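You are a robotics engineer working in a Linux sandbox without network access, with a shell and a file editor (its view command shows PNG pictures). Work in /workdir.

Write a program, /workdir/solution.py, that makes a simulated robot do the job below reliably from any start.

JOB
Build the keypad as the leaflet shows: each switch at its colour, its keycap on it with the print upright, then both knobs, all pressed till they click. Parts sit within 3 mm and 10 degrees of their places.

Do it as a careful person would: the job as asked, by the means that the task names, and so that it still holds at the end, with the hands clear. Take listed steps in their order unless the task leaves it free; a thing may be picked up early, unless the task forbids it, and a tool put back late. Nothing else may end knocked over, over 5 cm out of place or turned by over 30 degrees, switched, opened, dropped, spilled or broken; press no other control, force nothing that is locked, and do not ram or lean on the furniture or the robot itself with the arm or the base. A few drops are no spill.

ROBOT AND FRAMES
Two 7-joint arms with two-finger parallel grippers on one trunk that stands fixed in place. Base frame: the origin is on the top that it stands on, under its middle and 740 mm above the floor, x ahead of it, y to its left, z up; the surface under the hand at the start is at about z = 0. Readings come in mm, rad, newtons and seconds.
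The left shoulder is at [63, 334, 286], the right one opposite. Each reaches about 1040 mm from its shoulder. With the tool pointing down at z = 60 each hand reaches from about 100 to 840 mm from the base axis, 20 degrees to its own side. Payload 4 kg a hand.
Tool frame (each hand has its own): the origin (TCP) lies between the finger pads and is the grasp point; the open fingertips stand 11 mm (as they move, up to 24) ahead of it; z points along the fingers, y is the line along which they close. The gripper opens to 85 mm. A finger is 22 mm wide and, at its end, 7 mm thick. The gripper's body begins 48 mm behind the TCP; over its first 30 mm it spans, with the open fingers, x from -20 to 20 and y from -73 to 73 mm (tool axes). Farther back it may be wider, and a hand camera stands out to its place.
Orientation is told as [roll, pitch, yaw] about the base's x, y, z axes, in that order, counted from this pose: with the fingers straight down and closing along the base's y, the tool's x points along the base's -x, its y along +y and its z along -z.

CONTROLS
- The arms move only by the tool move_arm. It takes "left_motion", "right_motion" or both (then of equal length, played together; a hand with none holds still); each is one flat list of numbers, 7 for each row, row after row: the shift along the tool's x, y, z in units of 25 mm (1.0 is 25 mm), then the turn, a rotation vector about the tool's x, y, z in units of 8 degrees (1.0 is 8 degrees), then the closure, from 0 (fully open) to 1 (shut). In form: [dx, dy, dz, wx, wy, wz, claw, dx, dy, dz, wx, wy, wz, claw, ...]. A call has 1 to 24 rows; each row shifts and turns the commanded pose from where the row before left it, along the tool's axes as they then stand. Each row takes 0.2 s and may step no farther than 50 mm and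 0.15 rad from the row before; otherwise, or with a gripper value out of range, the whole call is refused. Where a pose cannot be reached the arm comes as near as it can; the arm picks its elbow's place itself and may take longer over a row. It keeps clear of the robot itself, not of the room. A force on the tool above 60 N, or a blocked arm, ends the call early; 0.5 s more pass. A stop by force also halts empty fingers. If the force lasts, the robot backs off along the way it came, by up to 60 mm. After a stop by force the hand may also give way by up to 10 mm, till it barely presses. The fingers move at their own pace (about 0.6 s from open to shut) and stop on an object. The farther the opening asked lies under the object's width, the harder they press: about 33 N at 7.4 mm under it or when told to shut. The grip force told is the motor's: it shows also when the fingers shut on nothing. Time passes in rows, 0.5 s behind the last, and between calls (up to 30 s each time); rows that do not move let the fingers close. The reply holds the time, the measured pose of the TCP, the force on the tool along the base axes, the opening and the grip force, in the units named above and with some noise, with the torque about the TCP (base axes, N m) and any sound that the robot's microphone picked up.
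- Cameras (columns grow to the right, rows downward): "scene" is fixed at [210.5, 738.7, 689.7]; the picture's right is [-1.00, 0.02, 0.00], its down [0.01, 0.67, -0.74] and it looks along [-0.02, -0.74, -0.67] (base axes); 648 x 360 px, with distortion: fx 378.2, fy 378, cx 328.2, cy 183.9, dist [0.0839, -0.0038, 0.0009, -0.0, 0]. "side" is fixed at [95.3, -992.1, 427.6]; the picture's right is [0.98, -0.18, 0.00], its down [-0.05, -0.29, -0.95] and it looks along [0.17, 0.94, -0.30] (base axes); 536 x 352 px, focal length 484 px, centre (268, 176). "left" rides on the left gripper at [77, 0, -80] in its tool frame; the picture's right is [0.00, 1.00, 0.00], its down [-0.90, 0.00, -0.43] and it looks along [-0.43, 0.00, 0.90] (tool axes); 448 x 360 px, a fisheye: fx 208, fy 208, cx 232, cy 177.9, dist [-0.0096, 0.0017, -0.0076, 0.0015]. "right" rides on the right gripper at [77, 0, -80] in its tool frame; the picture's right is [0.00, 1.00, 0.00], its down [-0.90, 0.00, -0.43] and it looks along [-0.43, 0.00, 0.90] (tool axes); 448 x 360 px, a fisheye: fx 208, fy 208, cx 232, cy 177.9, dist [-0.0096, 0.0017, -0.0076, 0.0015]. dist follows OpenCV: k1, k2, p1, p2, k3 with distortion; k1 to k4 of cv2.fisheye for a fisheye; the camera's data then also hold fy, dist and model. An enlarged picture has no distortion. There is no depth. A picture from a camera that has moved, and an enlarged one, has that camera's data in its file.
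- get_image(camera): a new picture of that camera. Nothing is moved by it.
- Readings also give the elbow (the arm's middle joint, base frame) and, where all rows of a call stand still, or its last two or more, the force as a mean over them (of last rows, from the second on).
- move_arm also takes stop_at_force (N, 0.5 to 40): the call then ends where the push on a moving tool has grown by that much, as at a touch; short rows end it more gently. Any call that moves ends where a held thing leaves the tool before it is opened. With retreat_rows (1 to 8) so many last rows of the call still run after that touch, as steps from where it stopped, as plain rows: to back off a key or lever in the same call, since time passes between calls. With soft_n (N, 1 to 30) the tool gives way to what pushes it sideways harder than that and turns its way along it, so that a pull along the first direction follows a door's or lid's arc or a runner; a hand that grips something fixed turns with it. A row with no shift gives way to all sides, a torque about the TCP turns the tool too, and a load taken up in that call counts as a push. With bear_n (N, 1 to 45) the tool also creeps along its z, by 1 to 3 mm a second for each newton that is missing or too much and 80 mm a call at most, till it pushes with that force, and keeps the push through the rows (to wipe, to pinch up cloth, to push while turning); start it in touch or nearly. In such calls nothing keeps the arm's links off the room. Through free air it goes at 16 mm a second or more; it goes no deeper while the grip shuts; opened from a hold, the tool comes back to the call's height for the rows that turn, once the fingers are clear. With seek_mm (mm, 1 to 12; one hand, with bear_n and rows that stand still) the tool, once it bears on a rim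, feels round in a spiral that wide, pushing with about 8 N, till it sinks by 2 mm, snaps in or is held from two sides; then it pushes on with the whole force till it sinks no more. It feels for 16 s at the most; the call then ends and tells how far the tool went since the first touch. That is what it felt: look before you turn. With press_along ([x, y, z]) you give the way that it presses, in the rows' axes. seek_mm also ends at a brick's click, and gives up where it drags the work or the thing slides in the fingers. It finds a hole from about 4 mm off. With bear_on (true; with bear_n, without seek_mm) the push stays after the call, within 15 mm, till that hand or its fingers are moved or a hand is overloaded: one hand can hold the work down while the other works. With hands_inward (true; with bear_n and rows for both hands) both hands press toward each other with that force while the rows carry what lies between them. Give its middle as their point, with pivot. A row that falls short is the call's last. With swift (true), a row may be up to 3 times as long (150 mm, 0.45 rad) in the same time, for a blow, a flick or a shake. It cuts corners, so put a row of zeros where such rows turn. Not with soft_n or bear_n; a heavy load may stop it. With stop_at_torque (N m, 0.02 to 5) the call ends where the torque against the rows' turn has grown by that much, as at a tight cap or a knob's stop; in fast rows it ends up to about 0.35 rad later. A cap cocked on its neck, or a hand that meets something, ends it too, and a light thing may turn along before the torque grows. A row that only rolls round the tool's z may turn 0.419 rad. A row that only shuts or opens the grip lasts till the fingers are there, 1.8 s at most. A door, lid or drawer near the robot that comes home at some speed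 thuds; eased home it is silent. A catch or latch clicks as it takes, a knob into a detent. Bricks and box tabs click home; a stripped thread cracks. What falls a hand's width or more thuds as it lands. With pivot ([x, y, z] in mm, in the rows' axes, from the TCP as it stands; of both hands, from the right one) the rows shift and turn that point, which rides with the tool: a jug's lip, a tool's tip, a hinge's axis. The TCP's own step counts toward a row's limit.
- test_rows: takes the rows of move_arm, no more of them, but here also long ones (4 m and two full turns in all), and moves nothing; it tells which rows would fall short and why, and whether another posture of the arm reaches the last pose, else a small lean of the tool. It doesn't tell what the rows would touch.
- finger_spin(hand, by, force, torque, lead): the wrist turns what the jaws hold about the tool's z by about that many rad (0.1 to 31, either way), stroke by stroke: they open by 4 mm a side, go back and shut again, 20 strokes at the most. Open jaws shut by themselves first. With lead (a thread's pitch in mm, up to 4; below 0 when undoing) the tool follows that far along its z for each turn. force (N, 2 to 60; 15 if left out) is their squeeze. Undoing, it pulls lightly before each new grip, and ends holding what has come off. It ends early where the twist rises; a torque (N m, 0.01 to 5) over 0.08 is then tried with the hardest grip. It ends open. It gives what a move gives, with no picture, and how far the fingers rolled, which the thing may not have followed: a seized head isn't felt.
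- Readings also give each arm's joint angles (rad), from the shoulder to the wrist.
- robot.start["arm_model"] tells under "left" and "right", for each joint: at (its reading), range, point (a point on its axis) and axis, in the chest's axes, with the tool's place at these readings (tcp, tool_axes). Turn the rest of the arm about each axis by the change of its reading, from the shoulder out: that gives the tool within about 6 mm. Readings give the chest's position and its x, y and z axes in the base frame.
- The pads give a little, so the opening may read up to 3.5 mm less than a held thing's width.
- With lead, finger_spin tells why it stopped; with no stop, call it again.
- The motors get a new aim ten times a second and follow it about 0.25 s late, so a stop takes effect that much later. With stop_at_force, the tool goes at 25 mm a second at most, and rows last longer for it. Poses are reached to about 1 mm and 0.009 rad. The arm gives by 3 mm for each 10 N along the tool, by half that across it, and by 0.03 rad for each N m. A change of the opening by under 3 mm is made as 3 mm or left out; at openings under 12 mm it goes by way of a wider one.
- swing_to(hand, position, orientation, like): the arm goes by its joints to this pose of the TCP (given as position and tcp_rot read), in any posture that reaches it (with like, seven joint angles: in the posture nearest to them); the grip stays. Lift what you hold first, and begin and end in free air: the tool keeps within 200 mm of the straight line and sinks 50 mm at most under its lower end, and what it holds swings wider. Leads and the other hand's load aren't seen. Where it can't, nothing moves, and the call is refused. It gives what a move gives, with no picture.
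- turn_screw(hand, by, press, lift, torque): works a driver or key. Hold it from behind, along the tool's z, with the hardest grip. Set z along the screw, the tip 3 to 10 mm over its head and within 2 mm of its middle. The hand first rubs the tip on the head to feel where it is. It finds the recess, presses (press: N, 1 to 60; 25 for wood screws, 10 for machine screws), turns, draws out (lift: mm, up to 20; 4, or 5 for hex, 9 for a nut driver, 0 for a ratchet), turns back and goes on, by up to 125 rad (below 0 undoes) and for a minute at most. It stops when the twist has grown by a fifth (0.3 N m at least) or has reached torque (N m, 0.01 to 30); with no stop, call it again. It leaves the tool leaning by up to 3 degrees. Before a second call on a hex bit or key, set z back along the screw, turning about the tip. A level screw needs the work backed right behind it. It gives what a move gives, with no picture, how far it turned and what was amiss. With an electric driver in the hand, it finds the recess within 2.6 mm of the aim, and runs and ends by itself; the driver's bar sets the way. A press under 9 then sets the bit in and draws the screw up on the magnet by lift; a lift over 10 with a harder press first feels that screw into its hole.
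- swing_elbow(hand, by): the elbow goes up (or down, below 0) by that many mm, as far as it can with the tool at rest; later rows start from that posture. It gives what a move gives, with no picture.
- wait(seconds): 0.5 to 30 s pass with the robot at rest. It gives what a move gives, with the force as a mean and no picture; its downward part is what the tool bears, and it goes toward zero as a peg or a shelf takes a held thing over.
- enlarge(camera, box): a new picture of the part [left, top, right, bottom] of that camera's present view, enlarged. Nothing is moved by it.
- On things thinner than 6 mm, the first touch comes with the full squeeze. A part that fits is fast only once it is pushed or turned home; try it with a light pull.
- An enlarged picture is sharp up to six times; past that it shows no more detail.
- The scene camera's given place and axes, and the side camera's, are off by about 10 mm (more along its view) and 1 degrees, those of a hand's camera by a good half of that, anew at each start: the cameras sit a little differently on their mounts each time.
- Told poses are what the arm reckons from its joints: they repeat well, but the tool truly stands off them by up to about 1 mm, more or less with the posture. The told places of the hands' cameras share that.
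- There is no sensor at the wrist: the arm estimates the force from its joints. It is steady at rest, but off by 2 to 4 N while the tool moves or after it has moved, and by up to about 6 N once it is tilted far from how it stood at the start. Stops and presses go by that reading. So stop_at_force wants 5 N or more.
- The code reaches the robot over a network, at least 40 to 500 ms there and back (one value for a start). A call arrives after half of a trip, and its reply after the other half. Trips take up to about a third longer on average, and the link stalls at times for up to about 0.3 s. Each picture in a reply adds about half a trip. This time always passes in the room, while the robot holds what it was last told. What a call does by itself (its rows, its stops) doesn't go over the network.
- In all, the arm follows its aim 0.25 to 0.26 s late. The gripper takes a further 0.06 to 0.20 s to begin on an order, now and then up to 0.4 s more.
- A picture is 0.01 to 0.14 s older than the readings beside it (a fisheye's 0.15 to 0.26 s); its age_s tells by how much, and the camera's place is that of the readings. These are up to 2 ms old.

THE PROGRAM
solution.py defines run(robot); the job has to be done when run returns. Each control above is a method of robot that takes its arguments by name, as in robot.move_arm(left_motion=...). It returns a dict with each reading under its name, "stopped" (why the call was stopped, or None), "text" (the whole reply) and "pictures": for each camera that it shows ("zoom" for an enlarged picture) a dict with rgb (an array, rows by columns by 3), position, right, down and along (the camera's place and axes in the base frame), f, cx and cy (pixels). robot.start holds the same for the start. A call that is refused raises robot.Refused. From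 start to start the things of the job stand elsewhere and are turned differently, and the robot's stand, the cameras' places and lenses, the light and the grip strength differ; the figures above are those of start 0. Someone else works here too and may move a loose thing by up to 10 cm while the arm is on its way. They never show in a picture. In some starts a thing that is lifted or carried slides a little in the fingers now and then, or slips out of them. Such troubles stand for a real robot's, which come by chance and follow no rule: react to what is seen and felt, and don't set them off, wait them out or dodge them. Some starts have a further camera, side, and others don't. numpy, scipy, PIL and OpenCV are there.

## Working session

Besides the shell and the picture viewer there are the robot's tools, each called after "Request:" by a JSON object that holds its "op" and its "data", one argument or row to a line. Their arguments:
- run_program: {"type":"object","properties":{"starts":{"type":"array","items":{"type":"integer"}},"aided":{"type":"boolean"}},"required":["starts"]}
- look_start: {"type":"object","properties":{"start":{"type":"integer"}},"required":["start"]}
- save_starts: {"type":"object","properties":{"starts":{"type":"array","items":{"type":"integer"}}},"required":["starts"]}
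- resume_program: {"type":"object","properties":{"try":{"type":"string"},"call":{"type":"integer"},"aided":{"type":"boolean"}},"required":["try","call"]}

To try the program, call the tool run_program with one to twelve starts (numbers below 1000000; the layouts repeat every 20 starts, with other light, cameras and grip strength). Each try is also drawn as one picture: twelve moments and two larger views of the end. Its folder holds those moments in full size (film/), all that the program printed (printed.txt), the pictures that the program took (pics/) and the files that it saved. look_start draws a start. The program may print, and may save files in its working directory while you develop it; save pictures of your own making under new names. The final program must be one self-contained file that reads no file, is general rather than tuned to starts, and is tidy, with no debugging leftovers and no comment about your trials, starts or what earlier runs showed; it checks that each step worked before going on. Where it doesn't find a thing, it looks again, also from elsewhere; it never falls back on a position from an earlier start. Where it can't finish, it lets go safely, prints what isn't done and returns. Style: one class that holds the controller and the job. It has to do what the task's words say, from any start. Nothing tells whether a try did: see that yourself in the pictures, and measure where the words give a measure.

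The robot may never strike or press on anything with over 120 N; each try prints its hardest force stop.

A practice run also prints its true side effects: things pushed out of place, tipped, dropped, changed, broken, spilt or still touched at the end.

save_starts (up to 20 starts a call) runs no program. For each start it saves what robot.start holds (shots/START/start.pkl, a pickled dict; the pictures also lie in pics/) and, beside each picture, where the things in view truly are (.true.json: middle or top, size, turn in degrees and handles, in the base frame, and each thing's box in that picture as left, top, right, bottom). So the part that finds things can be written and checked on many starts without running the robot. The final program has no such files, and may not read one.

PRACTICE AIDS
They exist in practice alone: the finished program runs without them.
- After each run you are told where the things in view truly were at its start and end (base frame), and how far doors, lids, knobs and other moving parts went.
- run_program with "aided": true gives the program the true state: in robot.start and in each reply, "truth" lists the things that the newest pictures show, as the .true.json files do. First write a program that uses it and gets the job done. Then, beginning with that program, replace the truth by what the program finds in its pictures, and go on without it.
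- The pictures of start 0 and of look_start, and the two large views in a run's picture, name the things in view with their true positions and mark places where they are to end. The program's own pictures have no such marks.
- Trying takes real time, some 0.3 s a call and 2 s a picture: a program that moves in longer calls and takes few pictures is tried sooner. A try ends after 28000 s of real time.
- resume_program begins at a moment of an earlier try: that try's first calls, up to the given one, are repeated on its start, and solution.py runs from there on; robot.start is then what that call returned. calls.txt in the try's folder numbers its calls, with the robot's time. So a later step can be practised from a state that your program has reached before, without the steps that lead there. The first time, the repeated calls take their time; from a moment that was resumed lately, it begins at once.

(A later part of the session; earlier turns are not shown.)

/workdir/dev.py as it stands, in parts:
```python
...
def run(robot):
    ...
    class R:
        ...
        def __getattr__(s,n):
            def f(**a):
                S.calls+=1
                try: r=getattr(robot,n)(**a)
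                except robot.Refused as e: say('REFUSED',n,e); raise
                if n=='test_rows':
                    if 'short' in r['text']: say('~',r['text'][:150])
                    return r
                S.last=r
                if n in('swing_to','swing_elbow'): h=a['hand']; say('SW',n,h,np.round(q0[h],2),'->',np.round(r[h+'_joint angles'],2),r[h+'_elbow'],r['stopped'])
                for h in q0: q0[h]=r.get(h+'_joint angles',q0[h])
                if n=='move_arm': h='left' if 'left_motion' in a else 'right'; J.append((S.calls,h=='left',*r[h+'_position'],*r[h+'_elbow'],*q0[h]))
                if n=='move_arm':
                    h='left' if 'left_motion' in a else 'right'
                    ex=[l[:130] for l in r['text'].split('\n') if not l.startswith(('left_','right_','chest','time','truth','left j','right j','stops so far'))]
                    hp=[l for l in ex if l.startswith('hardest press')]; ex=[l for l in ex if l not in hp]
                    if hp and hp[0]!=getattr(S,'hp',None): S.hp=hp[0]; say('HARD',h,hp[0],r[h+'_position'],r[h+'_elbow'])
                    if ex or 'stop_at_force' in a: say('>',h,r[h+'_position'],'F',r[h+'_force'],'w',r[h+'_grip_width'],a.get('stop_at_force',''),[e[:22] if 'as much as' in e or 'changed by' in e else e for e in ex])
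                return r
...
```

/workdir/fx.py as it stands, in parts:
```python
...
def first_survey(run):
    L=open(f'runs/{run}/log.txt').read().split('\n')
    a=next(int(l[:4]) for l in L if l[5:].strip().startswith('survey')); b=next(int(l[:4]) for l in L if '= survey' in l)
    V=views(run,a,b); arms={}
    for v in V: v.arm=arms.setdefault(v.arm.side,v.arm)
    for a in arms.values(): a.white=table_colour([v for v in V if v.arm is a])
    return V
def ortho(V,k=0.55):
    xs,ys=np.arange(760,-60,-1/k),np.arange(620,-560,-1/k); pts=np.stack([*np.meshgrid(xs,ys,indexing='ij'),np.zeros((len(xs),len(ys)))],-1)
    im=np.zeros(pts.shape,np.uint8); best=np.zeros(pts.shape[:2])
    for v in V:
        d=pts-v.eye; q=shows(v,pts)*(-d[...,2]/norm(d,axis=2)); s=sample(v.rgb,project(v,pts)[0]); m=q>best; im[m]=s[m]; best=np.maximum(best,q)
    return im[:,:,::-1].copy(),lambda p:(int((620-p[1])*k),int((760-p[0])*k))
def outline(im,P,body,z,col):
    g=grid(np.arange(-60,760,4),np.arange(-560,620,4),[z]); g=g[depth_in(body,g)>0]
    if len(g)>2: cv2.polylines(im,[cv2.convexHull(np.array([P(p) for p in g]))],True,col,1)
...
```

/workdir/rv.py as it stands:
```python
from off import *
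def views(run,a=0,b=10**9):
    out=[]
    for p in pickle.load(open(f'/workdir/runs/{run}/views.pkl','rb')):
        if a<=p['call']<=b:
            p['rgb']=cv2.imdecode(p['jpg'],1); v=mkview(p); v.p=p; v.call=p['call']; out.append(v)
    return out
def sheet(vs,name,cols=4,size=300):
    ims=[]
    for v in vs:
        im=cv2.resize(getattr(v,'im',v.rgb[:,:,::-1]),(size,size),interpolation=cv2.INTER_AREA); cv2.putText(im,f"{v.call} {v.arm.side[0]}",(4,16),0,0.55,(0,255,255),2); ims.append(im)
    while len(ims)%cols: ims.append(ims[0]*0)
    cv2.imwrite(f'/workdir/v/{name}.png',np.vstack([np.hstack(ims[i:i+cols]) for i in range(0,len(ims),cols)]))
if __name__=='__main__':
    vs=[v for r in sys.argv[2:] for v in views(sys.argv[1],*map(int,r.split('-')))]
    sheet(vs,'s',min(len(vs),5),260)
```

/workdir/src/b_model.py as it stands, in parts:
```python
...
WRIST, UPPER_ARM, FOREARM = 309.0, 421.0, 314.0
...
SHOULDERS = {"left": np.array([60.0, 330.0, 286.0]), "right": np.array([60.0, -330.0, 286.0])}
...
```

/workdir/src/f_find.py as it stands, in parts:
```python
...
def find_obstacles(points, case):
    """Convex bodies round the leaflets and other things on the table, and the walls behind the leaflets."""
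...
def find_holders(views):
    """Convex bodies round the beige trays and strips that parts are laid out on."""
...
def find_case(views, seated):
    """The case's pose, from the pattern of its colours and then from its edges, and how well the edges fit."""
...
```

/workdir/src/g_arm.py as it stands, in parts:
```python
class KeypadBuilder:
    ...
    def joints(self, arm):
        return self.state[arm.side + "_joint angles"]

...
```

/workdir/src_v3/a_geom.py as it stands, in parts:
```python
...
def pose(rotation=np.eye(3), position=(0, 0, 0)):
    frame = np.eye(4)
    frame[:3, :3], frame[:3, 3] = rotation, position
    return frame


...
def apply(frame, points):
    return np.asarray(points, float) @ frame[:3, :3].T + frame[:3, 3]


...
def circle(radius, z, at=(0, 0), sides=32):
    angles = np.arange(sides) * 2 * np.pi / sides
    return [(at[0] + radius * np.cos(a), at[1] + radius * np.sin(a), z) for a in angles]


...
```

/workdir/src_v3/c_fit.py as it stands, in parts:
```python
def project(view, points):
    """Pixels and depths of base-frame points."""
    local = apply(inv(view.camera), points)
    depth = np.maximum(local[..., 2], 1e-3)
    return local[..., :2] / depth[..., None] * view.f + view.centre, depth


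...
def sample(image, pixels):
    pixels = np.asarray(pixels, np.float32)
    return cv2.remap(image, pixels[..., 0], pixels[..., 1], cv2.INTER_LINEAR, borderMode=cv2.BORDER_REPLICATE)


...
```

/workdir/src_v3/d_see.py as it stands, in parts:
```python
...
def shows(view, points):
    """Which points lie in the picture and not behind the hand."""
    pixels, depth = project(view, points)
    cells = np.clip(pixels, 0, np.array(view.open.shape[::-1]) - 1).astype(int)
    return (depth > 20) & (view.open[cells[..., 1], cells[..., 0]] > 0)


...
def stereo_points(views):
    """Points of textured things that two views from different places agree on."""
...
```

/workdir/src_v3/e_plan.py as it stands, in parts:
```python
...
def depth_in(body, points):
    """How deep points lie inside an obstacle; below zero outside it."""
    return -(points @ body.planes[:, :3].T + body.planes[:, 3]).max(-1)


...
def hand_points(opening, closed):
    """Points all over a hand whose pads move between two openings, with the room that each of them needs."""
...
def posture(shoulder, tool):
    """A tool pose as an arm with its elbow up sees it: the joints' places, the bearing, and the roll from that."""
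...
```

```bash
cd /workdir && python sm.py runs/016_start2*; grep -h "HARD" runs/016*/log.txt | tail -12 | cut -c1-200; sed -n '/fit black-knob/,$p' runs/016_start25/log.txt | grep -v "fit_case\| > " | cut -c1-200 | head -70
```

```text
== runs/016_start20 short 0 undone [] calls 841 real 1037
cpu 56
   plain: 
   93 red-switch  {head pan, tilt: [-0.038, 1.173]} {head pan, tilt: [-0.038, 1.173]} {head pan, tilt: [-0.038, 1.173]} {head pan, tilt: [-0.038, 1.173]} i {head pan, tilt: [-0.038, 1.173]} {head pan, tilt: [-0.038, 1.173]} {head pan, tilt: [-0.038, 1.173]} {head pan, tilt: [-0.038, 1.173]} i L {head pan, tilt: [-0.038, 1.173]} {head pan, tilt: 
   192 orange-switch  {head pan, tilt: [-0.038, 1.173]} {head pan, tilt: [-0.038, 1.173]} {head pan, tilt: [-0.038, 1.173]} i {head pan, tilt: [-0.038, 1.173]} R {head pan, tilt: [-0.038, 1.173]} {head pan, tilt: [-0.038, 1.173]} {head pan, tilt: [-0.038, 1.173]} {head pan, tilt: [-0.038, 1.173]} {head pan, tilt: [-0.038, 1.173]} {head pan, tilt: [-
   228 yellow-switch  {head pan, tilt: [-0.038, 1.173]} {head pan, tilt: [-0.038, 1.173]} {head pan, tilt: [-0.038, 1.173]} i R {head pan, tilt: [-0.038, 1.173]} {head pan, tilt: [-0.038, 1.173]} {head pan, tilt: [-0.038, 1.173]} {head pan, tilt: [-0.038, 1.173]} {head pan, tilt: [-0.038, 1.173]} {head pan, tilt: [-0.038, 1.173]} {head pan, tilt: [-
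   261 green-switch  {head pan, tilt: [-0.038, 1.173]} {head pan, tilt: [-0.038, 1.173]} {head pan, tilt: [-0.038, 1.173]} i R15 {head pan, tilt: [-0.038, 1.173]} {head pan, tilt: [-0.038, 1.173]} {head pan, tilt: [-0.038, 1.173]} {head pan, tilt: [-0.038, 1.173]} {head pan, tilt: [-0.038, 1.173]} {head pan, tilt: [-0.038, 1.173]} {head pan, tilt: 
   322 teal-switch  {head pan, tilt: [-0.038, 1.173]} {head pan, tilt: [-0.038, 1.173]} {head pan, tilt: [-0.038, 1.173]} i R {head pan, tilt: [-0.038, 1.173]} {head pan, tilt: [-0.038, 1.173]} {head pan, tilt: [-0.038, 1.173]} {head pan, tilt: [-0.038, 1.173]} {head pan, tilt: [-0.038, 1.173]} {head pan, tilt: [-0.038, 1.173]} {head pan, tilt: [-
   355 blue-switch  {head pan, tilt: [-0.038, 1.173]} {head pan, tilt: [-0.038, 1.173]} {head pan, tilt: [-0.038, 1.173]} i R {head pan, tilt: [-0.038, 1.173]} {head pan, tilt: [-0.038, 1.173]} {head pan, tilt: [-0.038, 1.173]} {head pan, tilt: [-0.038, 1.173]} {head pan, tilt: [-0.038, 1.173]} {head pan, tilt: [-0.038, 1.173]} {head pan, tilt: [-
   389 purple-switch  {head pan, tilt: [-0.038, 1.173]} {head pan, tilt: [-0.038, 1.173]} {head pan, tilt: [-0.038, 1.173]} i R {head pan, tilt: [-0.038, 1.173]} {head pan, tilt: [-0.038, 1.173]} {head pan, tilt: [-0.038, 1.173]} {head pan, tilt: [-0.038, 1.173]} {head pan, tilt: [-0.038, 1.173]} {head pan, tilt: [-0.038, 1.173]} {head pan, tilt: [-
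   422 pink-switch  {head pan, tilt: [-0.038, 1.173]} {head pan, tilt: [-0.038, 1.173]} {head pan, tilt: [-0.038, 1.173]} i {head pan, tilt: [-0.038, 1.173]} {head pan, tilt: [-0.038, 1.173]} {head pan, tilt: [-0.038, 1.173]} i L {head pan, tilt: [-0.038, 1.173]} {head pan, tilt: [-0.038, 1.173]} {head pan, tilt: [-0.038, 1.173]} {head pan, tilt: 
   464 red-keycap  {head pan, tilt: [-0.038, 1.173]} {head pan, tilt: [-0.038, 1.173]} {head pan, tilt: [-0.038, 1.173]} i L {head pan, tilt: [-0.038, 1.173]} {head pan, tilt: [-0.038, 1.173]} {head pan, tilt: [-0.038, 1.173]} {head pan, tilt: [-0.038, 1.173]} {head pan, tilt: [-0.038, 1.173]} {head pan, tilt: [-0.038, 1.173]} {head pan, tilt: [-
   497 orange-keycap  {head pan, tilt: [-0.038, 1.173]} {head pan, tilt: [-0.038, 1.173]} {head pan, tilt: [-0.038, 1.173]} i L {head pan, tilt: [-0.038, 1.173]} {head pan, tilt: [-0.038, 1.173]} {head pan, tilt: [-0.038, 1.173]} {head pan, tilt: [-0.038, 1.173]} {head pan, tilt: [-0.038, 1.173]} {head pan, tilt: [-0.038, 1.173]} {head pan, tilt: [-
   532 yellow-keycap  {head pan, tilt: [-0.038, 1.173]} {head pan, tilt: [-0.038, 1.173]} {head pan, tilt: [-0.038, 1.173]} i L {head pan, tilt: [-0.038, 1.173]} {head pan, tilt: [-0.038, 1.173]} {head pan, tilt: [-0.038, 1.173]} {head pan, tilt: [-0.038, 1.173]} {head pan, tilt: [-0.038, 1.173]} {head pan, tilt: [-0.038, 1.173]} {head pan, tilt: [-
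   604 green-keycap  {head pan, tilt: [-0.038, 1.173]} {head pan, tilt: [-0.038, 1.173]} {head pan, tilt: [-0.038, 1.173]} i L {head pan, tilt: [-0.038, 1.173]} {head pan, tilt: [-0.038, 1.173]} {head pan, tilt: [-0.038, 1.173]} {head pan, tilt: [-0.038, 1.173]} {head pan, tilt: [-0.038, 1.173]} {head pan, tilt: [-0.038, 1.173]} {head pan, tilt: [-
   638 teal-keycap  {head pan, tilt: [-0.038, 1.173]} {head pan, tilt: [-0.038, 1.173]} {head pan, tilt: [-0.038, 1.173]} i L16 {head pan, tilt: [-0.038, 1.173]} {head pan, tilt: [-0.038, 1.173]} {head pan, tilt: [-0.038, 1.173]} {head pan, tilt: [-0.038, 1.173]} {head pan, tilt: [-0.038, 1.173]} {head pan, tilt: [-0.038, 1.173]} {head pan, tilt: 
   671 blue-keycap  {head pan, tilt: [-0.038, 1.173]} {head pan, tilt: [-0.038, 1.173]} {head pan, tilt: [-0.038, 1.173]} i L {head pan, tilt: [-0.038, 1.173]} {head pan, tilt: [-0.038, 1.173]} {head pan, tilt: [-0.038, 1.173]} {head pan, tilt: [-0.038, 1.173]} {head pan, tilt: [-0.038, 1.173]} {head pan, tilt: [-0.038, 1.173]} {head pan, tilt: [-
   704 purple-keycap  {head pan, tilt: [-0.038, 1.173]} {head pan, tilt: [-0.038, 1.173]} {head pan, tilt: [-0.038, 1.173]} i L {head pan, tilt: [-0.038, 1.173]} {head pan, tilt: [-0.038, 1.173]} {head pan, tilt: [-0.038, 1.173]} {head pan, tilt: [-0.038, 1.173]} {head pan, tilt: [-0.038, 1.173]} {head pan, tilt: [-0.038, 1.173]} {head pan, tilt: [-
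   739 pink-keycap  {head pan, tilt: [-0.038, 1.173]} {head pan, tilt: [-0.038, 1.173]} {head pan, tilt: [-0.038, 1.173]} i L {head pan, tilt: [-0.038, 1.173]} {head pan, tilt: [-0.038, 1.173]} {head pan, tilt: [-0.038, 1.173]} {head pan, tilt: [-0.038, 1.173]} {head pan, tilt: [-0.038, 1.173]} {head pan, tilt: [-0.038, 1.173]} {head pan, tilt: [-
   773 black-knob  {head pan, tilt: [-0.038, 1.173]} {head pan, tilt: [-0.038, 1.173]} {head pan, tilt: [-0.038, 1.173]} i L {head pan, tilt: [-0.038, 1.173]} {head pan, tilt: [-0.038, 1.173]} {head pan, tilt: [-0.038, 1.173]} {head pan, tilt: [-0.038, 1.173]} {head pan, tilt: [-0.038, 1.173]} {head pan, tilt: [-0.038, 1.173]} {head pan, tilt: [-
   807 black-knob  {head pan, tilt: [-0.038, 1.173]} {head pan, tilt: [-0.038, 1.173]} {head pan, tilt: [-0.038, 1.173]} i L {head pan, tilt: [-0.038, 1.173]} {head pan, tilt: [-0.038, 1.173]} {head pan, tilt: [-0.038, 1.173]} {head pan, tilt: [-0.038, 1.173]} {head pan, tilt: [-0.038, 1.173]} {head pan, tilt: [-0.038, 1.173]} {head pan, tilt: [-
== runs/016_start21 short 0 undone [] calls 1040 real 1336
cpu 132
   plain: Rd2.0 Rd1.6 Rd0.5 Rd0.4*40 Rd0.9 Rd0.8 Rd0.5 Rd0.7 Rd1.3
   93 red-switch  i i L P i R d0.6 *25
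   239 green-switch  i i L15 P i R d0.4 *25
   310 teal-switch  i i R P i R15 P i R37 d1.0 *25
   402 blue-switch  i L30 P i L30 P i R37 d1.8 *25
   506 purple-switch  i i L15 P i R d0.7 *25
   578 pink-switch  i i L P {stopped in row 1 (left hand): SLIP} i R38 d1.9 *25
   650 red-keycap  i R26 d0.4 *25
   756 green-keycap  i L28 P i R d0.5 *25
   992 black-knob  i L d1.4 tips! *40
== runs/016_start22 short 17 undone [] calls 1121 real 1401
cpu 138
   plain: Rd1.0 Rd0.8*40 Rd1.0 Rd1.3 Rd0.6*40 Rd0.8 Rd0.3
   92 red-switch  i L30 P i R d1.0 *25
   163 orange-switch  i L30 P i R37 d2.2 *25
   284 green-switch  i L45 P i R37 d1.8 *25
   353 teal-switch  i R30 P i R d1.1 *25
   416 blue-switch  i R15 P {ht forearm leant on something, up to 7 N} {ht forearm leant on something, up to 6 N} i R37 d1.7 *25
   496 purple-switch  i i L15 P i R1 d1.1 *25
   571 pink-switch  i i L15 P i R d1.0 *25
   763 green-keycap  i L P i R d1.1 *40
   906 purple-keycap  i R15 P i R d0.9 *25
   1006 black-knob  i R d1.8 tips! *40
   1050 black-knob  i L15 P i R d1.2 *25
== runs/016_start25 short 9 undone ['black-knob'] calls 1151 real 1269
cpu 94
   plain: Rd1.2 Rd1.0 Rd0.8 Rd1.2 Rd0.9 Rd1.5 Rd0.1 Rd0.8 Rd0.7 Rd0.7 Rd0.9 Rd1.2*40
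   206 green-switch  i R15 P i R d1.5 *25
   301 blue-switch  i R30 T! i R30 T! i R P i R30 P i R37 d1.5 *25
   496 red-keycap  i i R30 P i R {stopped in row 9 (right hand): SLIP} IN! i R30 {t 4, 7 at its end (1 is at the shoulder)} {t 4, 7 at its end (1 is at the shoulder)} T! i R30 P i R45 P S! i R d1.1 *25
   821 green-keycap  i R30 P i R d1.2 *25
   916 blue-keycap  i L15 P i L d1.1 *25
   1095 black-knob  i L d1.5 tips! {oint 7 at its end (1 is at the shoulder)}
1061  fit black-knob
1068   . identify (knob [444.7 113.    0.3  -0.    0.   -2.9] 0.88)
1068   = inspect black@[445. 113.   8.] knob T0 -> True
1070   = choose black@[445. 113.   8.] knob T0 black-knob -> PLAN right black lean0 yaw27 open30 cost0.0 held[ -0.   -0.   29.3 173.9  46.6  -0. ] spin0 goal[529.  24.  55.] gl0 T0
1070   take PLAN right black lean0 yaw27 open30 cost0.0 held[ -0.   -0.   29.3 173.9  46.6  -0. ] spin0 goal[529.  24.  55.] gl0 T0
1078    = feel right [444.8 113.3  29.3 175.4  40.5  -0. ] -> 0.48
1080    = seen_in_hand right -> ([ -0.5  -0.   29.1  -0.  179.3   0.3] 0.83)
1081   = take -> True
1081   insert right black-knob 0
1087    = seen_in_hand right -> ([ -0.5   0.   29.1  -0.  179.3   0. ] 0.85)
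1089    = feel right [529.   24.   52.1 171.1  55.7   0.8] 7 1.00 -> 3.71
1090    = feel right [529.   24.   42.1 171.1  55.7   0.8] 25 1.00 -> 11.96
1091    = feel right [529.   24.   37.6 171.1  55.7   0.8] 40 1.00 -> 13.75
1094   = insert -> True
1095   = is_in right black-knob -> True
1095  = fit -> True
1095  fit black-knob
1102   . identify (knob [595.5 155.5   0.2   0.   -0.   -6.8] 0.79)
1102   = inspect black@[595. 155.   8.] knob T0 -> True
1107   = choose black@[595. 155.   8.] knob T0 black-knob -> PLAN left black lean0 yaw23 open30 cost0.0 held[ -0.    0.   29.3 173.9  46.6   0. ] spin0 goal[534. -24.  54.] gl1 T1
1107   take PLAN left black lean0 yaw23 open30 cost0.0 held[ -0.    0.   29.3 173.9  46.6   0. ] spin0 goal[534. -24.  54.] gl1 T1
1119    = feel left [ 595.1  155.6   29.3 -176.4  -35.9   -0. ] -> 1.04
1121    = seen_in_hand left -> ([ -0.    0.   28.5  -0.  179.6  -0. ] 0.80)
1122   = take -> True
1122   insert left black-knob 0
1129    = seen_in_hand left -> ([ -0.    0.   28.5  -0.  179.6  -0.2] 0.80)
1131    = feel left [533.2 -23.3  51.4 171.1  55.5   0.7] 7 1.00 -> 4.00
1132    = feel left [533.2 -23.3  41.4 171.1  55.5   0.7] 25 1.00 -> 13.03
1133    = feel left [533.2 -23.3  36.9 171.1  55.5   0.7] 40 1.00 -> 14.33
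1134    = feel left [533.2 -23.3  36.9 171.1  55.5   0.7] 40 2.50 -> 14.33
1137   = insert -> True
1138   = is_in left black-knob -> True
1138   press_with_tips left black-knob 0
1142    = feel left [533.  -23.3  53.3  -9.3 179.3  -0.1] 25 1.00 -> 13.74
1143    = feel left [533.  -23.3  48.8  -9.3 179.3  -0.1] 40 1.00 -> 17.80
1144    = feel left [533.  -23.3  48.8  -9.3 179.3  -0.1] 40 2.50 -> 17.80
1148   = is_in left black-knob -> True
1148  = fit -> True
```

View /workdir/runs/016_start25/film.png

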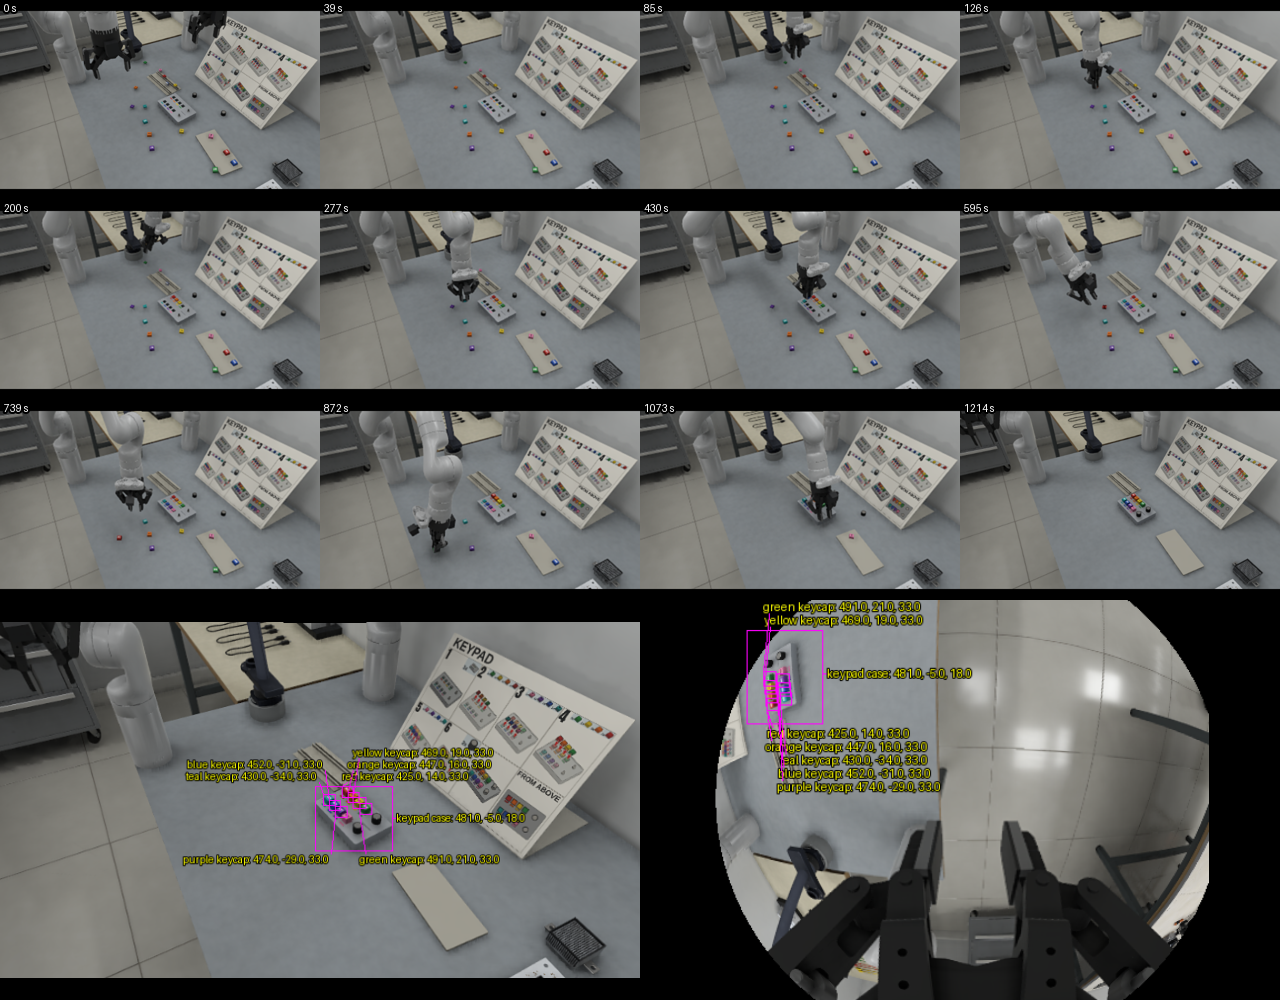

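```bash
cd /workdir && sed -i "s/'left j','right j',/'left j','right j','head pan',/" dev.py && sed -i "s/'head pan, tilt[^']*',\? \?//" runs/016_start20/log.txt && python sm.py runs/016_start20 | cut -c1-200; sed -n '/^1087/,$p' runs/016_start25/log.txt | grep " > " | cut -c1-200; for s in 21 22; do grep -B12 -A6 "press_with_tips" runs/016_start$s/log.txt | grep " > \|tips" | cut -c1-200; done; python rv.py 016_start25 1087-1095 1123-1150; tail -25 runs/016_start25/calls.txt | cut -c1-200
```

```text
== runs/016_start20 short 0 undone [] calls 841 real 1037
cpu 56
   plain: Rd1.0 Rd0.6 Rd0.7 Rd1.0 Rd0.7 Ld1.2 Ld0.6 Ld0.5 Ld0.2*40 Ld1.1 Ld0.4 Ld0.1 Ld1.3*40 Ld0.8
   93 red-switch  i i L P i L30 P i L37 d1.7 *25
   261 green-switch  i R15 P i R d1.3 *25
   532 yellow-keycap  i L IN! P i L d-0.0 *25
   638 teal-keycap  i L16 d1.2 *25
1089    > right [529.2, 24.1, 55.8] F [-0.9, -0.3, 2.2] w 19.5 7 ['stopped in row 17 (rig']
1090    > right [530.0, 24.7, 54.0] F [-6.8, -5.3, 21.2] w 19.2 25 []
1091    > right [530.6, 25.2, 51.2] F [-5.9, -4.9, 24.3] w 19.2 40 ['heard: snap']
1119    > left [595.8, 156.2, 28.8] F [0.5, 1.8, 0.1] w 29.6 7 []
1131    > left [533.8, -23.8, 55.3] F [0.8, 1.8, 2.3] w 19.5 7 ['stopped in row 17 (lef']
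1132    > left [533.8, -23.7, 54.4] F [-4.6, 5.9, 21.7] w 19.2 25 []
1133    > left [534.0, -23.5, 51.2] F [-6.1, 6.6, 24.8] w 19.2 40 []
1134    > left [534.0, -23.5, 51.2] F [-6.1, 6.7, 24.8] w 19.2 40 []
1141    > left [532.9, -22.6, 73.0] F [1.3, 2.3, 0.8] w 0.0  ['left hand out of reach, approached as far as the arm can: row 8 (row 8: joint 7 at its end (1 is at the shoulder); short by 0.0 mm']
1142    > left [528.3, -26.0, 65.9] F [6.0, 6.0, 13.0] w 0.0 25 []
1143    > left [528.3, -26.2, 65.7] F [3.9, 7.6, 19.8] w 0.0 40 []
1144    > left [528.3, -26.2, 65.7] F [3.8, 7.4, 19.7] w 0.0 40 []
1022    > left [140.8, 78.2, 54.5] F [-0.6, -1.1, 1.5] w 19.9 7 ['stopped in row 15 (lef']
1023    > left [140.6, 77.5, 47.9] F [-0.8, -0.2, 22.0] w 19.9 25 []
1024    > left [140.8, 77.3, 45.4] F [0.1, 1.2, 29.2] w 19.5 40 []
1025    > left [140.8, 77.3, 45.4] F [0.0, 1.1, 29.2] w 19.5 40 []
1029   press_with_tips left black-knob 60
1032    > left [140.1, 78.0, 65.4] F [-0.8, -0.8, 3.3] w 0.0 25 ['stopped in row 16 (lef']
1033    > left [140.5, 78.0, 64.2] F [-1.5, -0.2, 5.9] w 0.0 40 ['heard: snap', 'stopped in row 14 (lef']
1034    > right [255.1, 182.3, 56.3] F [-1.0, -2.5, 0.0] w 19.5 7 ['stopped in row 17 (rig']
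1035    > right [255.3, 182.5, 56.0] F [-3.9, -10.7, 22.6] w 19.5 25 []
1036    > right [256.1, 182.7, 51.6] F [-2.6, -9.0, 22.7] w 19.5 40 []
1037    > right [256.2, 182.7, 51.3] F [-2.5, -8.8, 22.4] w 19.5 40 []
1041   press_with_tips right black-knob 60
1045    > right [255.4, 182.7, 65.6] F [-1.6, -6.5, 19.6] w 0.0 25 []
1046    > right [255.2, 182.9, 64.5] F [-2.8, -9.0, 26.9] w 0.0 40 ['heard: snap']
1127 1173.5 s move_arm
1128 1173.6 s enlarge
1129 1173.9 s enlarge
1130 1175.0 s move_arm
1131 1179.1 s move_arm
1132 1182.7 s move_arm
1133 1184.5 s move_arm
1134 1185.6 s move_arm
1135 1186.6 s move_arm
1136 1187.6 s move_arm
1137 1188.8 s move_arm
1138 1189.0 s enlarge
1139 1190.3 s move_arm
1140 1193.1 s move_arm
1141 1195.9 s move_arm
1142 1200.7 s move_arm
1143 1202.5 s move_arm
1144 1203.6 s move_arm
1145 1204.6 s move_arm
1146 1205.8 s move_arm
1147 1207.2 s move_arm
1148 1207.3 s enlarge
1149 1207.6 s test_rows
1150 1211.6 s move_arm
1151 1214.0 s move_arm
```

View /workdir/v/s.png

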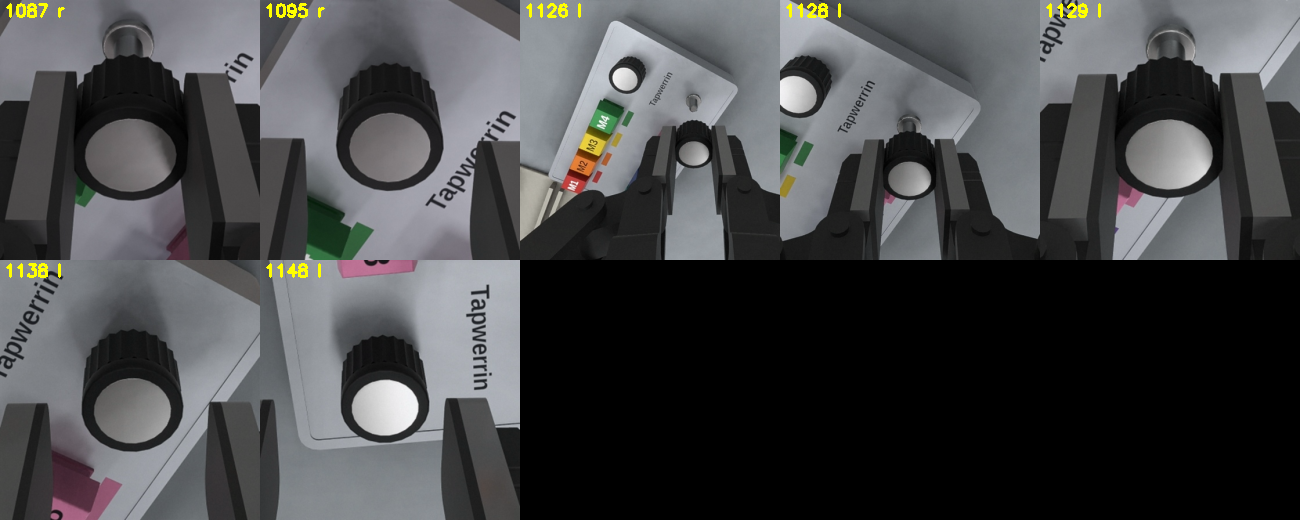

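```bash
cd /workdir && grep -n -B14 -A8 "leant" runs/016_start22/log.txt | grep -v "fit_case" | cut -c1-230 | sed -n 1,40p; grep "~" runs/016_start22/log.txt | cut -c1-170 | head -20
```

```text
162- 430   take PLAN right blue lean15 yaw-154 open26 cost0.8 held[ -8.8  -0.   23.9 -70.   70.  -68.8] spinNone goal[ 429. -121.   23.] gl50 T39
163- 432    ~ right hand would fall short: row 8 (row 8: joint 4 at its end (1 is at the shoulder); short by 7.0 mm and 0.0 rad; another posture of the arm reaches 
164- 433    ~ right hand would fall short: row 8 (row 8: joint 4 at its end (1 is at the shoulder); short by 7.0 mm and 0.0 rad; another posture of the arm reaches 
165- 434    ~ right hand would fall short: row 9 (row 9: joint 4 at its end (1 is at the shoulder); short by 7.0 mm and 0.0 rad; another posture of the arm reaches 
166- 435    ~ right hand would fall short: row 7, 8, 9, 10 (row 7: joint 7 at its end (1 is at the shoulder); short by 72.0 mm and 0.332 rad; another posture of the
167- 436    ~ right hand would fall short: row 7, 8, 9, 10 (row 7: joint 7 at its end (1 is at the shoulder); short by 68.0 mm and 0.367 rad; another posture of the
168- 437    ~ right hand would fall short: row 7, 8, 9, 10, 11 (row 7: joint 7 at its end (1 is at the shoulder); short by 72.0 mm and 0.332 rad; another posture of
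169- 438    ~ right hand would fall short: row 8 (row 8: joint 4 at its end (1 is at the shoulder); short by 27.0 mm and 0.0 rad; another posture of the arm reaches
170- 439    ~ right hand would fall short: row 7, 8, 9, 10 (row 7: joint 7 at its end (1 is at the shoulder); short by 84.0 mm and 0.384 rad; another posture of the
171- 440    ~ right hand would fall short: row 7, 8, 9, 10 (row 7: joint 7 at its end (1 is at the shoulder); short by 85.0 mm and 0.419 rad; another posture of the
172- 449    > right [286.9, 387.0, 32.4] F [-1.4, -0.4, 0.7] w 26.5 7 []
173- 449    = feel right [287.  386.9  30.8 -36.2 162.    4. ] -> 1.56
174- 451   = take -> True
175- 451   put_down right blue-switch ([ 429.1 -120.8   23.4  -66.7 -115.6  -31.1])
176: 455    > right [429.2, -120.3, 43.9] F [-3.0, -1.1, -4.1] w 15.6  ['the right forearm leant on something, up to 7 N']
177: 456    > right [430.0, -120.5, 24.6] F [-2.0, -1.5, 0.0] w 15.6 7 ['the right forearm leant on something, up to 6 N']
178- 456    = feel right [ 429.1 -120.8   22.6  -66.7 -115.6  -31.1] -> 2.24
179- 467   . identify (switch [ 423.  -108.6    0.4  -38.4   21.1  114.2] 0.83)
180- 467   = inspect blue@[ 420. -104.    7.] switch T37 -> True
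181- 469   = choose blue@[ 420. -104.    7.] switch T37 blue-switch -> PLAN right blue lean37 yaw119 open26 cost0.0 held[   0.     0.    34.8 -180.     0.     0. ] spin180 goal[184. 245.  49.] gl0 T0
182- 469   take PLAN right blue lean37 yaw119 open26 cost0.0 held[   0.     0.    34.8 -180.     0.     0. ] spin180 goal[184. 245.  49.] gl0 T0
183- 479    > right [412.5, -90.6, 29.3] F [-0.4, 0.7, 3.8] w 26.5 7 []
184- 479    = feel right [412.9 -90.4  29.4  73.6 127.  -23.6] -> 0.48
185- 481    = seen_in_hand right -> ([ -0.3   0.   35.9   0.3 179.4   0.2] 0.84)
 180   ~ left hand would fall short: row 15, 16, 17 (row 15: the arm would meet the other arm; short by 45.0 mm and 0.175 rad; another posture of the arm reach
 181   ~ left hand would fall short: row 15, 16, 17 (row 15: the arm would meet the other arm; short by 49.0 mm and 0.209 rad; another posture of the arm reach
 182   ~ left hand would fall short: row 15, 16, 17 (row 15: the arm would meet the other arm; short by 69.0 mm and 0.244 rad; another posture of the arm reach
 184   ~ left hand would fall short: row 14 (row 14: the arm would meet the other arm; short by 8.0 mm and 0.035 rad; another posture of the arm reaches the la
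 185   ~ left hand would fall short: row 14 (row 14: the arm would meet the other arm; short by 7.0 mm and 0.035 rad; another posture of the arm reaches the la
 186   ~ left hand would fall short: row 14 (row 14: the arm would meet the other arm; short by 38.0 mm and 0.14 rad; another posture of the arm reaches the la
 432    ~ right hand would fall short: row 8 (row 8: joint 4 at its end (1 is at the shoulder); short by 7.0 mm and 0.0 rad; another posture of the arm reaches 
 433    ~ right hand would fall short: row 8 (row 8: joint 4 at its end (1 is at the shoulder); short by 7.0 mm and 0.0 rad; another posture of the arm reaches 
 434    ~ right hand would fall short: row 9 (row 9: joint 4 at its end (1 is at the shoulder); short by 7.0 mm and 0.0 rad; another posture of the arm reaches 
 435    ~ right hand would fall short: row 7, 8, 9, 10 (row 7: joint 7 at its end (1 is at the shoulder); short by 72.0 mm and 0.332 rad; another posture of the
 436    ~ right hand would fall short: row 7, 8, 9, 10 (row 7: joint 7 at its end (1 is at the shoulder); short by 68.0 mm and 0.367 rad; another posture of the
 437    ~ right hand would fall short: row 7, 8, 9, 10, 11 (row 7: joint 7 at its end (1 is at the shoulder); short by 72.0 mm and 0.332 rad; another posture of
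 438    ~ right hand would fall short: row 8 (row 8: joint 4 at its end (1 is at the shoulder); short by 27.0 mm and 0.0 rad; another posture of the arm reaches
 439    ~ right hand would fall short: row 7, 8, 9, 10 (row 7: joint 7 at its end (1 is at the shoulder); short by 84.0 mm and 0.384 rad; another posture of the
 440    ~ right hand would fall short: row 7, 8, 9, 10 (row 7: joint 7 at its end (1 is at the shoulder); short by 85.0 mm and 0.419 rad; another posture of the
 841   ~ right hand would fall short: row 10, 11, 12 (row 10: the arm would meet the other arm; short by 64.0 mm and 0.611 rad; no clear posture reaches the la
 842   ~ right hand would fall short: row 11, 12 (row 11: the arm would meet the other arm; short by 74.0 mm and 0.0 rad; no clear posture reaches the last pos
```

```bash
cd /workdir && sed -n '/fit blue-switch/,/fit purple-switch/p;/fit red-keycap/,/fit orange-keycap/p' runs/016_start25/log.txt | grep -v "fit_case\|= choose\|seen_in\|print_up" | cut -c1-210 | head -90
```

```text
 301  fit blue-switch
 308   . identify (switch [320.6  32.2  14.3 -94.3  66.9  74.9] 0.78)
 308   = inspect blue@[318.  40.  12.] switch T103 -> True
 310   take PLAN right blue lean30 yaw109 open26 cost0.0 held[ -8.4  -0.   23.9 144.6   0.  107.2] spinNone goal[ 504. -290.   26.] gl34 T39
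 319    > right [312.6, 53.7, 37.8] F [-0.3, 1.6, 0.3] w 26.5 7 ['stopped in row 7 (righ']
 319    = feel right [313.8  50.8  30.5  88.6 124.9 -24.2] -> 7.95
 320   = take -> False
 327   . identify (switch [320.5  31.8  14.1 -94.6  67.1  74.8] 0.78)
 327   = inspect blue@[318.  40.  12.] switch T103 -> True
 329   take PLAN right blue lean30 yaw-71 open26 cost0.0 held[   8.4    0.    23.8    0.  -106.6   -0. ] spinNone goal[ 520. -306.   26.] gl34 T39
 339    > right [313.4, 54.5, 37.8] F [-0.1, 1.2, 1.0] w 26.5 7 ['stopped in row 7 (righ']
 339    = feel right [314.   50.2  30.3 129.5 -91.8  35.5] -> 8.66
 340   = take -> False
 349   . identify (switch [320.7  31.4  13.7 -93.8  67.7  74.7] 0.79)
 349   = inspect blue@[318.  40.  12.] switch T103 -> True
 351   take PLAN right blue lean0 yaw109 open26 cost1.6 held[ -8.6  -0.   24.3 111.8   0.  141.1] spinNone goal[ 499. -280.   21.] gl60 T43
 360    > right [317.6, 39.1, 37.9] F [1.1, -0.6, 0.0] w 26.5 7 []
 360    = feel right [318.   38.9  37.9 104.  146.5   1. ] -> 0.40
 362   = take -> True
 362   put_down right blue-switch ([ 498.6 -280.3   21.2  117.   -67.5   67.5])
 367    > right [499.1, -280.3, 21.3] F [2.8, 4.5, -0.1] w 15.6 7 []
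 367    = feel right [ 498.6 -280.3   20.4  117.   -67.5   67.5] -> 1.06
 376   . identify (switch [ 509.7 -298.8   10.6   52.3   93.1  -41.8] 0.75)
 376   = inspect blue@[ 514. -306.    9.] switch T103 -> True
 378   take PLAN right blue lean30 yaw-59 open26 cost0.0 held[  -8.4    0.    23.8 -144.5    0.  -107.4] spinNone goal[ 534. -290.   26.] gl34 T39
 387    > right [519.7, -316.1, 26.1] F [-0.6, -2.0, 1.3] w 26.5 7 []
 387    = feel right [ 519.8 -315.6   26.3 -139.4   79.2   38.1] -> 0.52
 389   = take -> True
 389   put_down right blue-switch ([ 534.  -289.7   25.7  136.6  -78.9   41.8])
 393    > right [534.1, -289.4, 25.9] F [0.2, 1.0, 4.7] w 15.6 7 []
 393    = feel right [ 534.  -289.7   24.9  136.6  -78.9   41.8] -> 1.03
 402   . identify (switch [ 536.9 -295.     1.    36.     9.6   29. ] 0.87)
 402   = inspect blue@[ 540. -300.    8.] switch T37 -> True
 404   take PLAN right blue lean37 yaw-60 open26 cost0.0 held[   0.     0.    34.8  127.3 -127.3    0. ] spin90 goal[453. -31.  49.] gl0 T0
 413    > right [547.2, -312.5, 28.7] F [-2.6, -3.3, 1.0] w 26.5 7 []
 413    = feel right [ 547.4 -312.9   29.3 -134.8   78.    43.9] -> 0.70
 416   = take -> True
 416   insert right blue-switch 90
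 424    > right [452.9, -31.2, 49.6] F [-1.2, 0.5, 0.9] w 13.5 7 ['stopped in row 14 (rig']
 424    = feel right [ 452.6  -31.2   45.6 -179.7  -10.3   -0.2] 7 1.00 -> 3.98
 425    > right [452.6, -31.2, 48.3] F [-0.7, 0.5, 1.5] w 13.5 25 ['heard: snap', 'stopped in row 14 (rig']
 425    = feel right [ 452.6  -31.2   35.6 -179.7  -10.3   -0.2] 25 1.00 -> 12.66
 427   = insert -> True
 428   = is_in right blue-switch -> True
 428  = fit -> True
 428  fit purple-switch
 496  fit red-keycap
 503   . identify (keycap [753.3  41.8   6.6   0.   -0.   -2.2] 0.91)
 503   = inspect red@[753.  42.  10.] keycap T0 -> True
 509   . identify (keycap [797.6  37.5   6.2   0.   -0.   -0.8] 0.84)
 509   = inspect blue@[798.  37.   9.] keycap T0 -> True
 511   take PLAN right red lean30 yaw-2 open28 cost1.6 held[ -1.5   0.   28.9 173.9  -0.   46.6] spinNone goal[ 550. -291.   29.] gl22 T8
 520    > right [740.3, 42.3, 31.8] F [2.1, -0.6, 0.9] w 27.3 7 []
 520    = feel right [740.2  42.1  31.6 173.2  -3.7  46.4] -> 0.34
 522   = take -> True
 522   put_down right red-keycap ([ 550.1 -291.5   28.6  144.4  -83.4   28.1])
 526    > right [550.0, -291.3, 29.1] F [0.2, 3.1, 3.8] w 16.4 7 []
 526    = feel right [ 550.1 -291.5   27.8  144.4  -83.4   28.1] -> 1.31
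 535   . identify (keycap [ 556.2 -301.     0.8    0.    -0.    31. ] 0.95)
 535   = inspect red@[ 556. -301.    4.] keycap T0 -> True
 537   take PLAN right red lean0 yaw-59 open28 cost0.0 held[  0.  -0.  27. 180.  -0.   0.] spin0 goal[426.  14.  56.] gl0 T0
 546    > right [557.0, -301.0, 27.9] F [-0.4, -0.4, -0.1] w 27.3 7 []
 546    = feel right [ 556.4 -301.1   27.8 -156.6   88.7    0. ] -> 0.66
 549   = take -> True
 549   insert right red-keycap 0
 551    > right [454.5, -56.2, 93.6] F [0.0, -0.5, 0.4] w 0.0  ['stopped in row 9 (right hand): the held thing left the tool; the commanded pose is now the measured one']
 552   = insert -> False
 564   . identify (keycap [ 405.9 -118.2   10.4  152.8   86.7  -10.8] 0.84)
 564   = inspect red@[ 406. -119.    7.] keycap T172 -> True
 566   take PLAN right red lean30 yaw59 open28 cost0.0 held[  1.9  -0.   18.9  -0.  -38.1  -0. ] spinNone goal[ 503. -289.   25.] gl38 T104
 568    ~ right hand would fall short: row 8, 9 (row 8: joint 4, 7 at its end (1 is at the shoulder); short by 28.0 mm and 0.0 rad; another posture of the arm r
 569    ~ right hand would fall short: row 8 (row 8: joint 4 at its end (1 is at the shoulder); short by 21.0 mm and 0.0 rad; another posture of the arm reaches
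 570    ~ right hand would fall short: row 8, 9 (row 8: joint 4, 7 at its end (1 is at the shoulder); short by 28.0 mm and 0.0 rad; another posture of the arm r
 578    > right [394.7, -136.9, 39.8] F [-1.0, -1.3, 2.7] w 26.8  ['right hand out of reach, approached as far as the arm can: row 1 (row 1: joint 4, 7 at its end (1 is at the shoulder); short by 4.']
 579    > right [400.8, -130.0, 26.8] F [-0.4, -1.1, 1.0] w 26.8 7 []
 579    = feel right [ 398.3 -129.8   24.3 -136.3  -75.9  -46.3] -> 3.56
 580    > right [399.8, -134.1, 32.7] F [-0.9, -0.7, 1.4] w 26.8  ['right hand out of reach, approached as far as the arm can: row 1 (row 1: joint 4, 7 at its end (1 is at the shoulder); short by 18']
 580   = take -> False
 583   SW swing_to right [ 0.1 -0.1  0.5  1.7  0.   1.5  0.3] -> [-0.3 -0.1  0.1  1.7  0.   1.5  0.4] [39.0, -329.9, 706.0] None
 590   . identify (keycap [ 405.4 -118.5    9.7 -157.7  -86.5   -1.4] 0.93)
 590   = inspect red@[ 405. -119.    7.] keycap T179 -> True
 592   take PLAN right red lean30 yaw-32 open28 cost0.8 held[ -1.5  -0.   21.2 -23.8  23.8 -87.7] spinNone goal[ 501. -285.   24.] gl48 T102
 601    > right [415.8, -124.1, 27.1] F [-1.4, 0.1, 1.1] w 26.8 7 []
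 601    = feel right [ 415.6 -124.6   27.4 -160.3   46.6   43.5] -> 0.63
 603   = take -> True
 603   put_down right red-keycap ([ 501.2 -284.7   24.4  126.5  -73.    56.3])
 607    > right [500.8, -285.1, 24.5] F [0.9, 1.5, 2.6] w 17.9 7 []
 607    = feel right [ 501.2 -284.7   23.6  126.5  -73.    56.3] -> 1.01
 616   . identify (keycap [ 508.4 -297.7    9.9   50.2   88.4  -43.3] 0.94)
 616   = inspect red@[ 510. -300.    9.] keycap T98 -> True
```

```bash
cd /workdir && cat > a1.py <<'P'
from fx import *
ims=[]
for run,call in (('016_start22',455),('016_start25',319)):
    V=first_survey(run); case,_=find_case(V,()); pts=stereo_points(V); F,W=find_obstacles(pts,case); im,P=ortho(V); H=find_holders(V)
    print(run,[(b.low.round(),b.high.round()) for b in F],W,[(b.low.round(),b.high.round()) for b in H])
    for b in F+H: outline(im,P,b,2,(0,0,255)); outline(im,P,b,100,(255,0,255))
    for p in pts[pts[:,2]>28]: cv2.circle(im,P(p),1,(0,255,255) if p[2]>70 else (255,255,0),-1)
    J=np.load(f'runs/{run}/joints.npy'); j=J[J[:,0]==call][0]; print(j)
    if call==455:
        T=pose(Rotation.from_rotvec([-66.7,-115.6,-31.1],degrees=True).as_matrix(),j[2:5]); w=apply(T,(0,0,-WRIST)); print('wrist',w,'model elbow',posture(SHOULDERS['right'],T).elbow)
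        cv2.polylines(im,[np.array([P(p) for p in (j[2:5],w,j[5:8],SHOULDERS['right'])])],False,(0,255,0),2)
    ims.append(im)
cv2.imwrite('v/s.png',np.hstack(ims))
P
python a1.py
```

```text
016_start22 [(array([415.,  21.,  -1.]), array([562., 438., 254.])), (array([ 441., -548.,   -1.]), array([ 501., -370.,  117.])), (array([ 127., -364.,   -1.]), array([ 283., -202.,   50.]))] [array([ -1.  ,   0.01,  -0.  , 634.47])] [(array([172., 330.,  -1.]), array([260., 508.,   4.])), (array([232., 333.,   0.]), array([247., 505.,  12.])), (array([185., 333.,   0.]), array([200., 505.,  12.])), (array([173., -69.,  -1.]), array([261., 109.,   6.]))]
[ 455.      0.    429.2  -120.3    43.9   398.   -553.    401.1    -0.56    1.31   -1.03    1.68    0.26    0.9     1.77]
wrist [ 547.73 -325.24  242.47] model elbow [ 407.62 -326.61  523.47]
016_start25 [(array([1045.,  236.,   -1.]), array([1360.,  398.,  288.])), (array([286., 199.,  -1.]), array([735., 388., 280.])), (array([898., -60.,  -1.]), array([1066.,   92.,   61.]))] [array([ -0.01,  -1.  ,   0.  , 467.93]), array([  0.06,  -1.  ,  -0.  , 400.51])] [(array([638., -29.,  -1.]), array([823.,  75.,   6.])), (array([195., -17.,  -1.]), array([383.,  93.,   4.])), (array([206.,  -3.,   0.]), array([379.,  33.,  12.])), (array([200.,  43.,   0.]), array([372.,  79.,  12.]))]
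[319.     0.   312.6   53.7   37.8   81.    33.   497.     1.53   1.03   0.61   1.4   -0.14   1.2    0.9 ]
```

View /workdir/v/s.png

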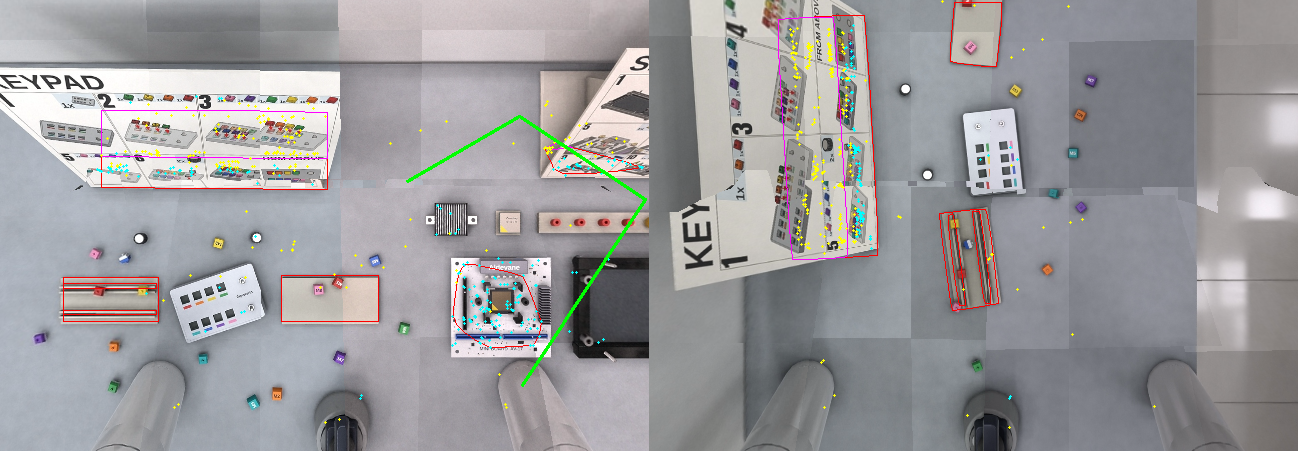

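```bash
cd /workdir && cat > a2.py <<'P'
from fx import *
V=first_survey('016_start22'); case,_=find_case(V,()); pts=stereo_points(V)
ims=[]
for ys in ((560,-60),(-280,-900)):
    p=pts[(pts[:,1]<ys[0])&(pts[:,1]>ys[1])&(pts[:,0]>420)&(pts[:,2]>28)&(pts[:,2]<300)&(abs(pts[:,0]-.577*pts[:,2]-430)<40)]; x0=np.median(p[:,0]-.577*p[:,2]); print(len(p),x0,np.polyfit(p[:,2],p[:,0],1))
    Y,Z=np.meshgrid(np.arange(*ys,-1.),np.arange(420,0,-1.)); P=np.stack([x0+.577*Z,Y,Z],-1); im=np.zeros(P.shape,np.uint8); best=np.zeros(Y.shape)
    for v in V:
        q=shows(v,P)/norm(P-v.eye,axis=2); m=q>best; im[m]=sample(v.rgb,project(v,P)[0])[m]; best=np.maximum(best,q)
    im[20::50,::4]=(255,0,0); ims.append(im[:,:,::-1])
cv2.imwrite('v/s.png',np.hstack(ims))
H=find_holders(first_survey('016_start25'))
for pos,rv in (([312.6,53.7,37.8],[88.6,124.9,-24.2]),([313.8,50.8,30.5],[88.6,124.9,-24.2])):
    T=pose(Rotation.from_rotvec(rv,degrees=True).as_matrix(),pos); p,r=hand_points(26,15); q=apply(T,p)
    print([(depth_in(b,q).max().round(2),q[depth_in(b,q).argmax()].round(1)) for b in H[1:]])
P
python a2.py
```

```text
150 415.43849613261455 [  0.56 418.04]
55 433.4076637575021 [  0.58 432.28]
[(np.float64(-9.1), array([300.8,  45. ,  13.1])), (np.float64(-8.52), array([301.2,  31.1,  20.5])), (np.float64(-2.07), array([331.9,  58. ,  14. ]))]
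[(np.float64(-1.8), array([302. ,  42.1,   5.8])), (np.float64(-3.27), array([301.7,  26.1,  15.3])), (np.float64(-1.2), array([331.8,  58.8,  11.7]))]
```

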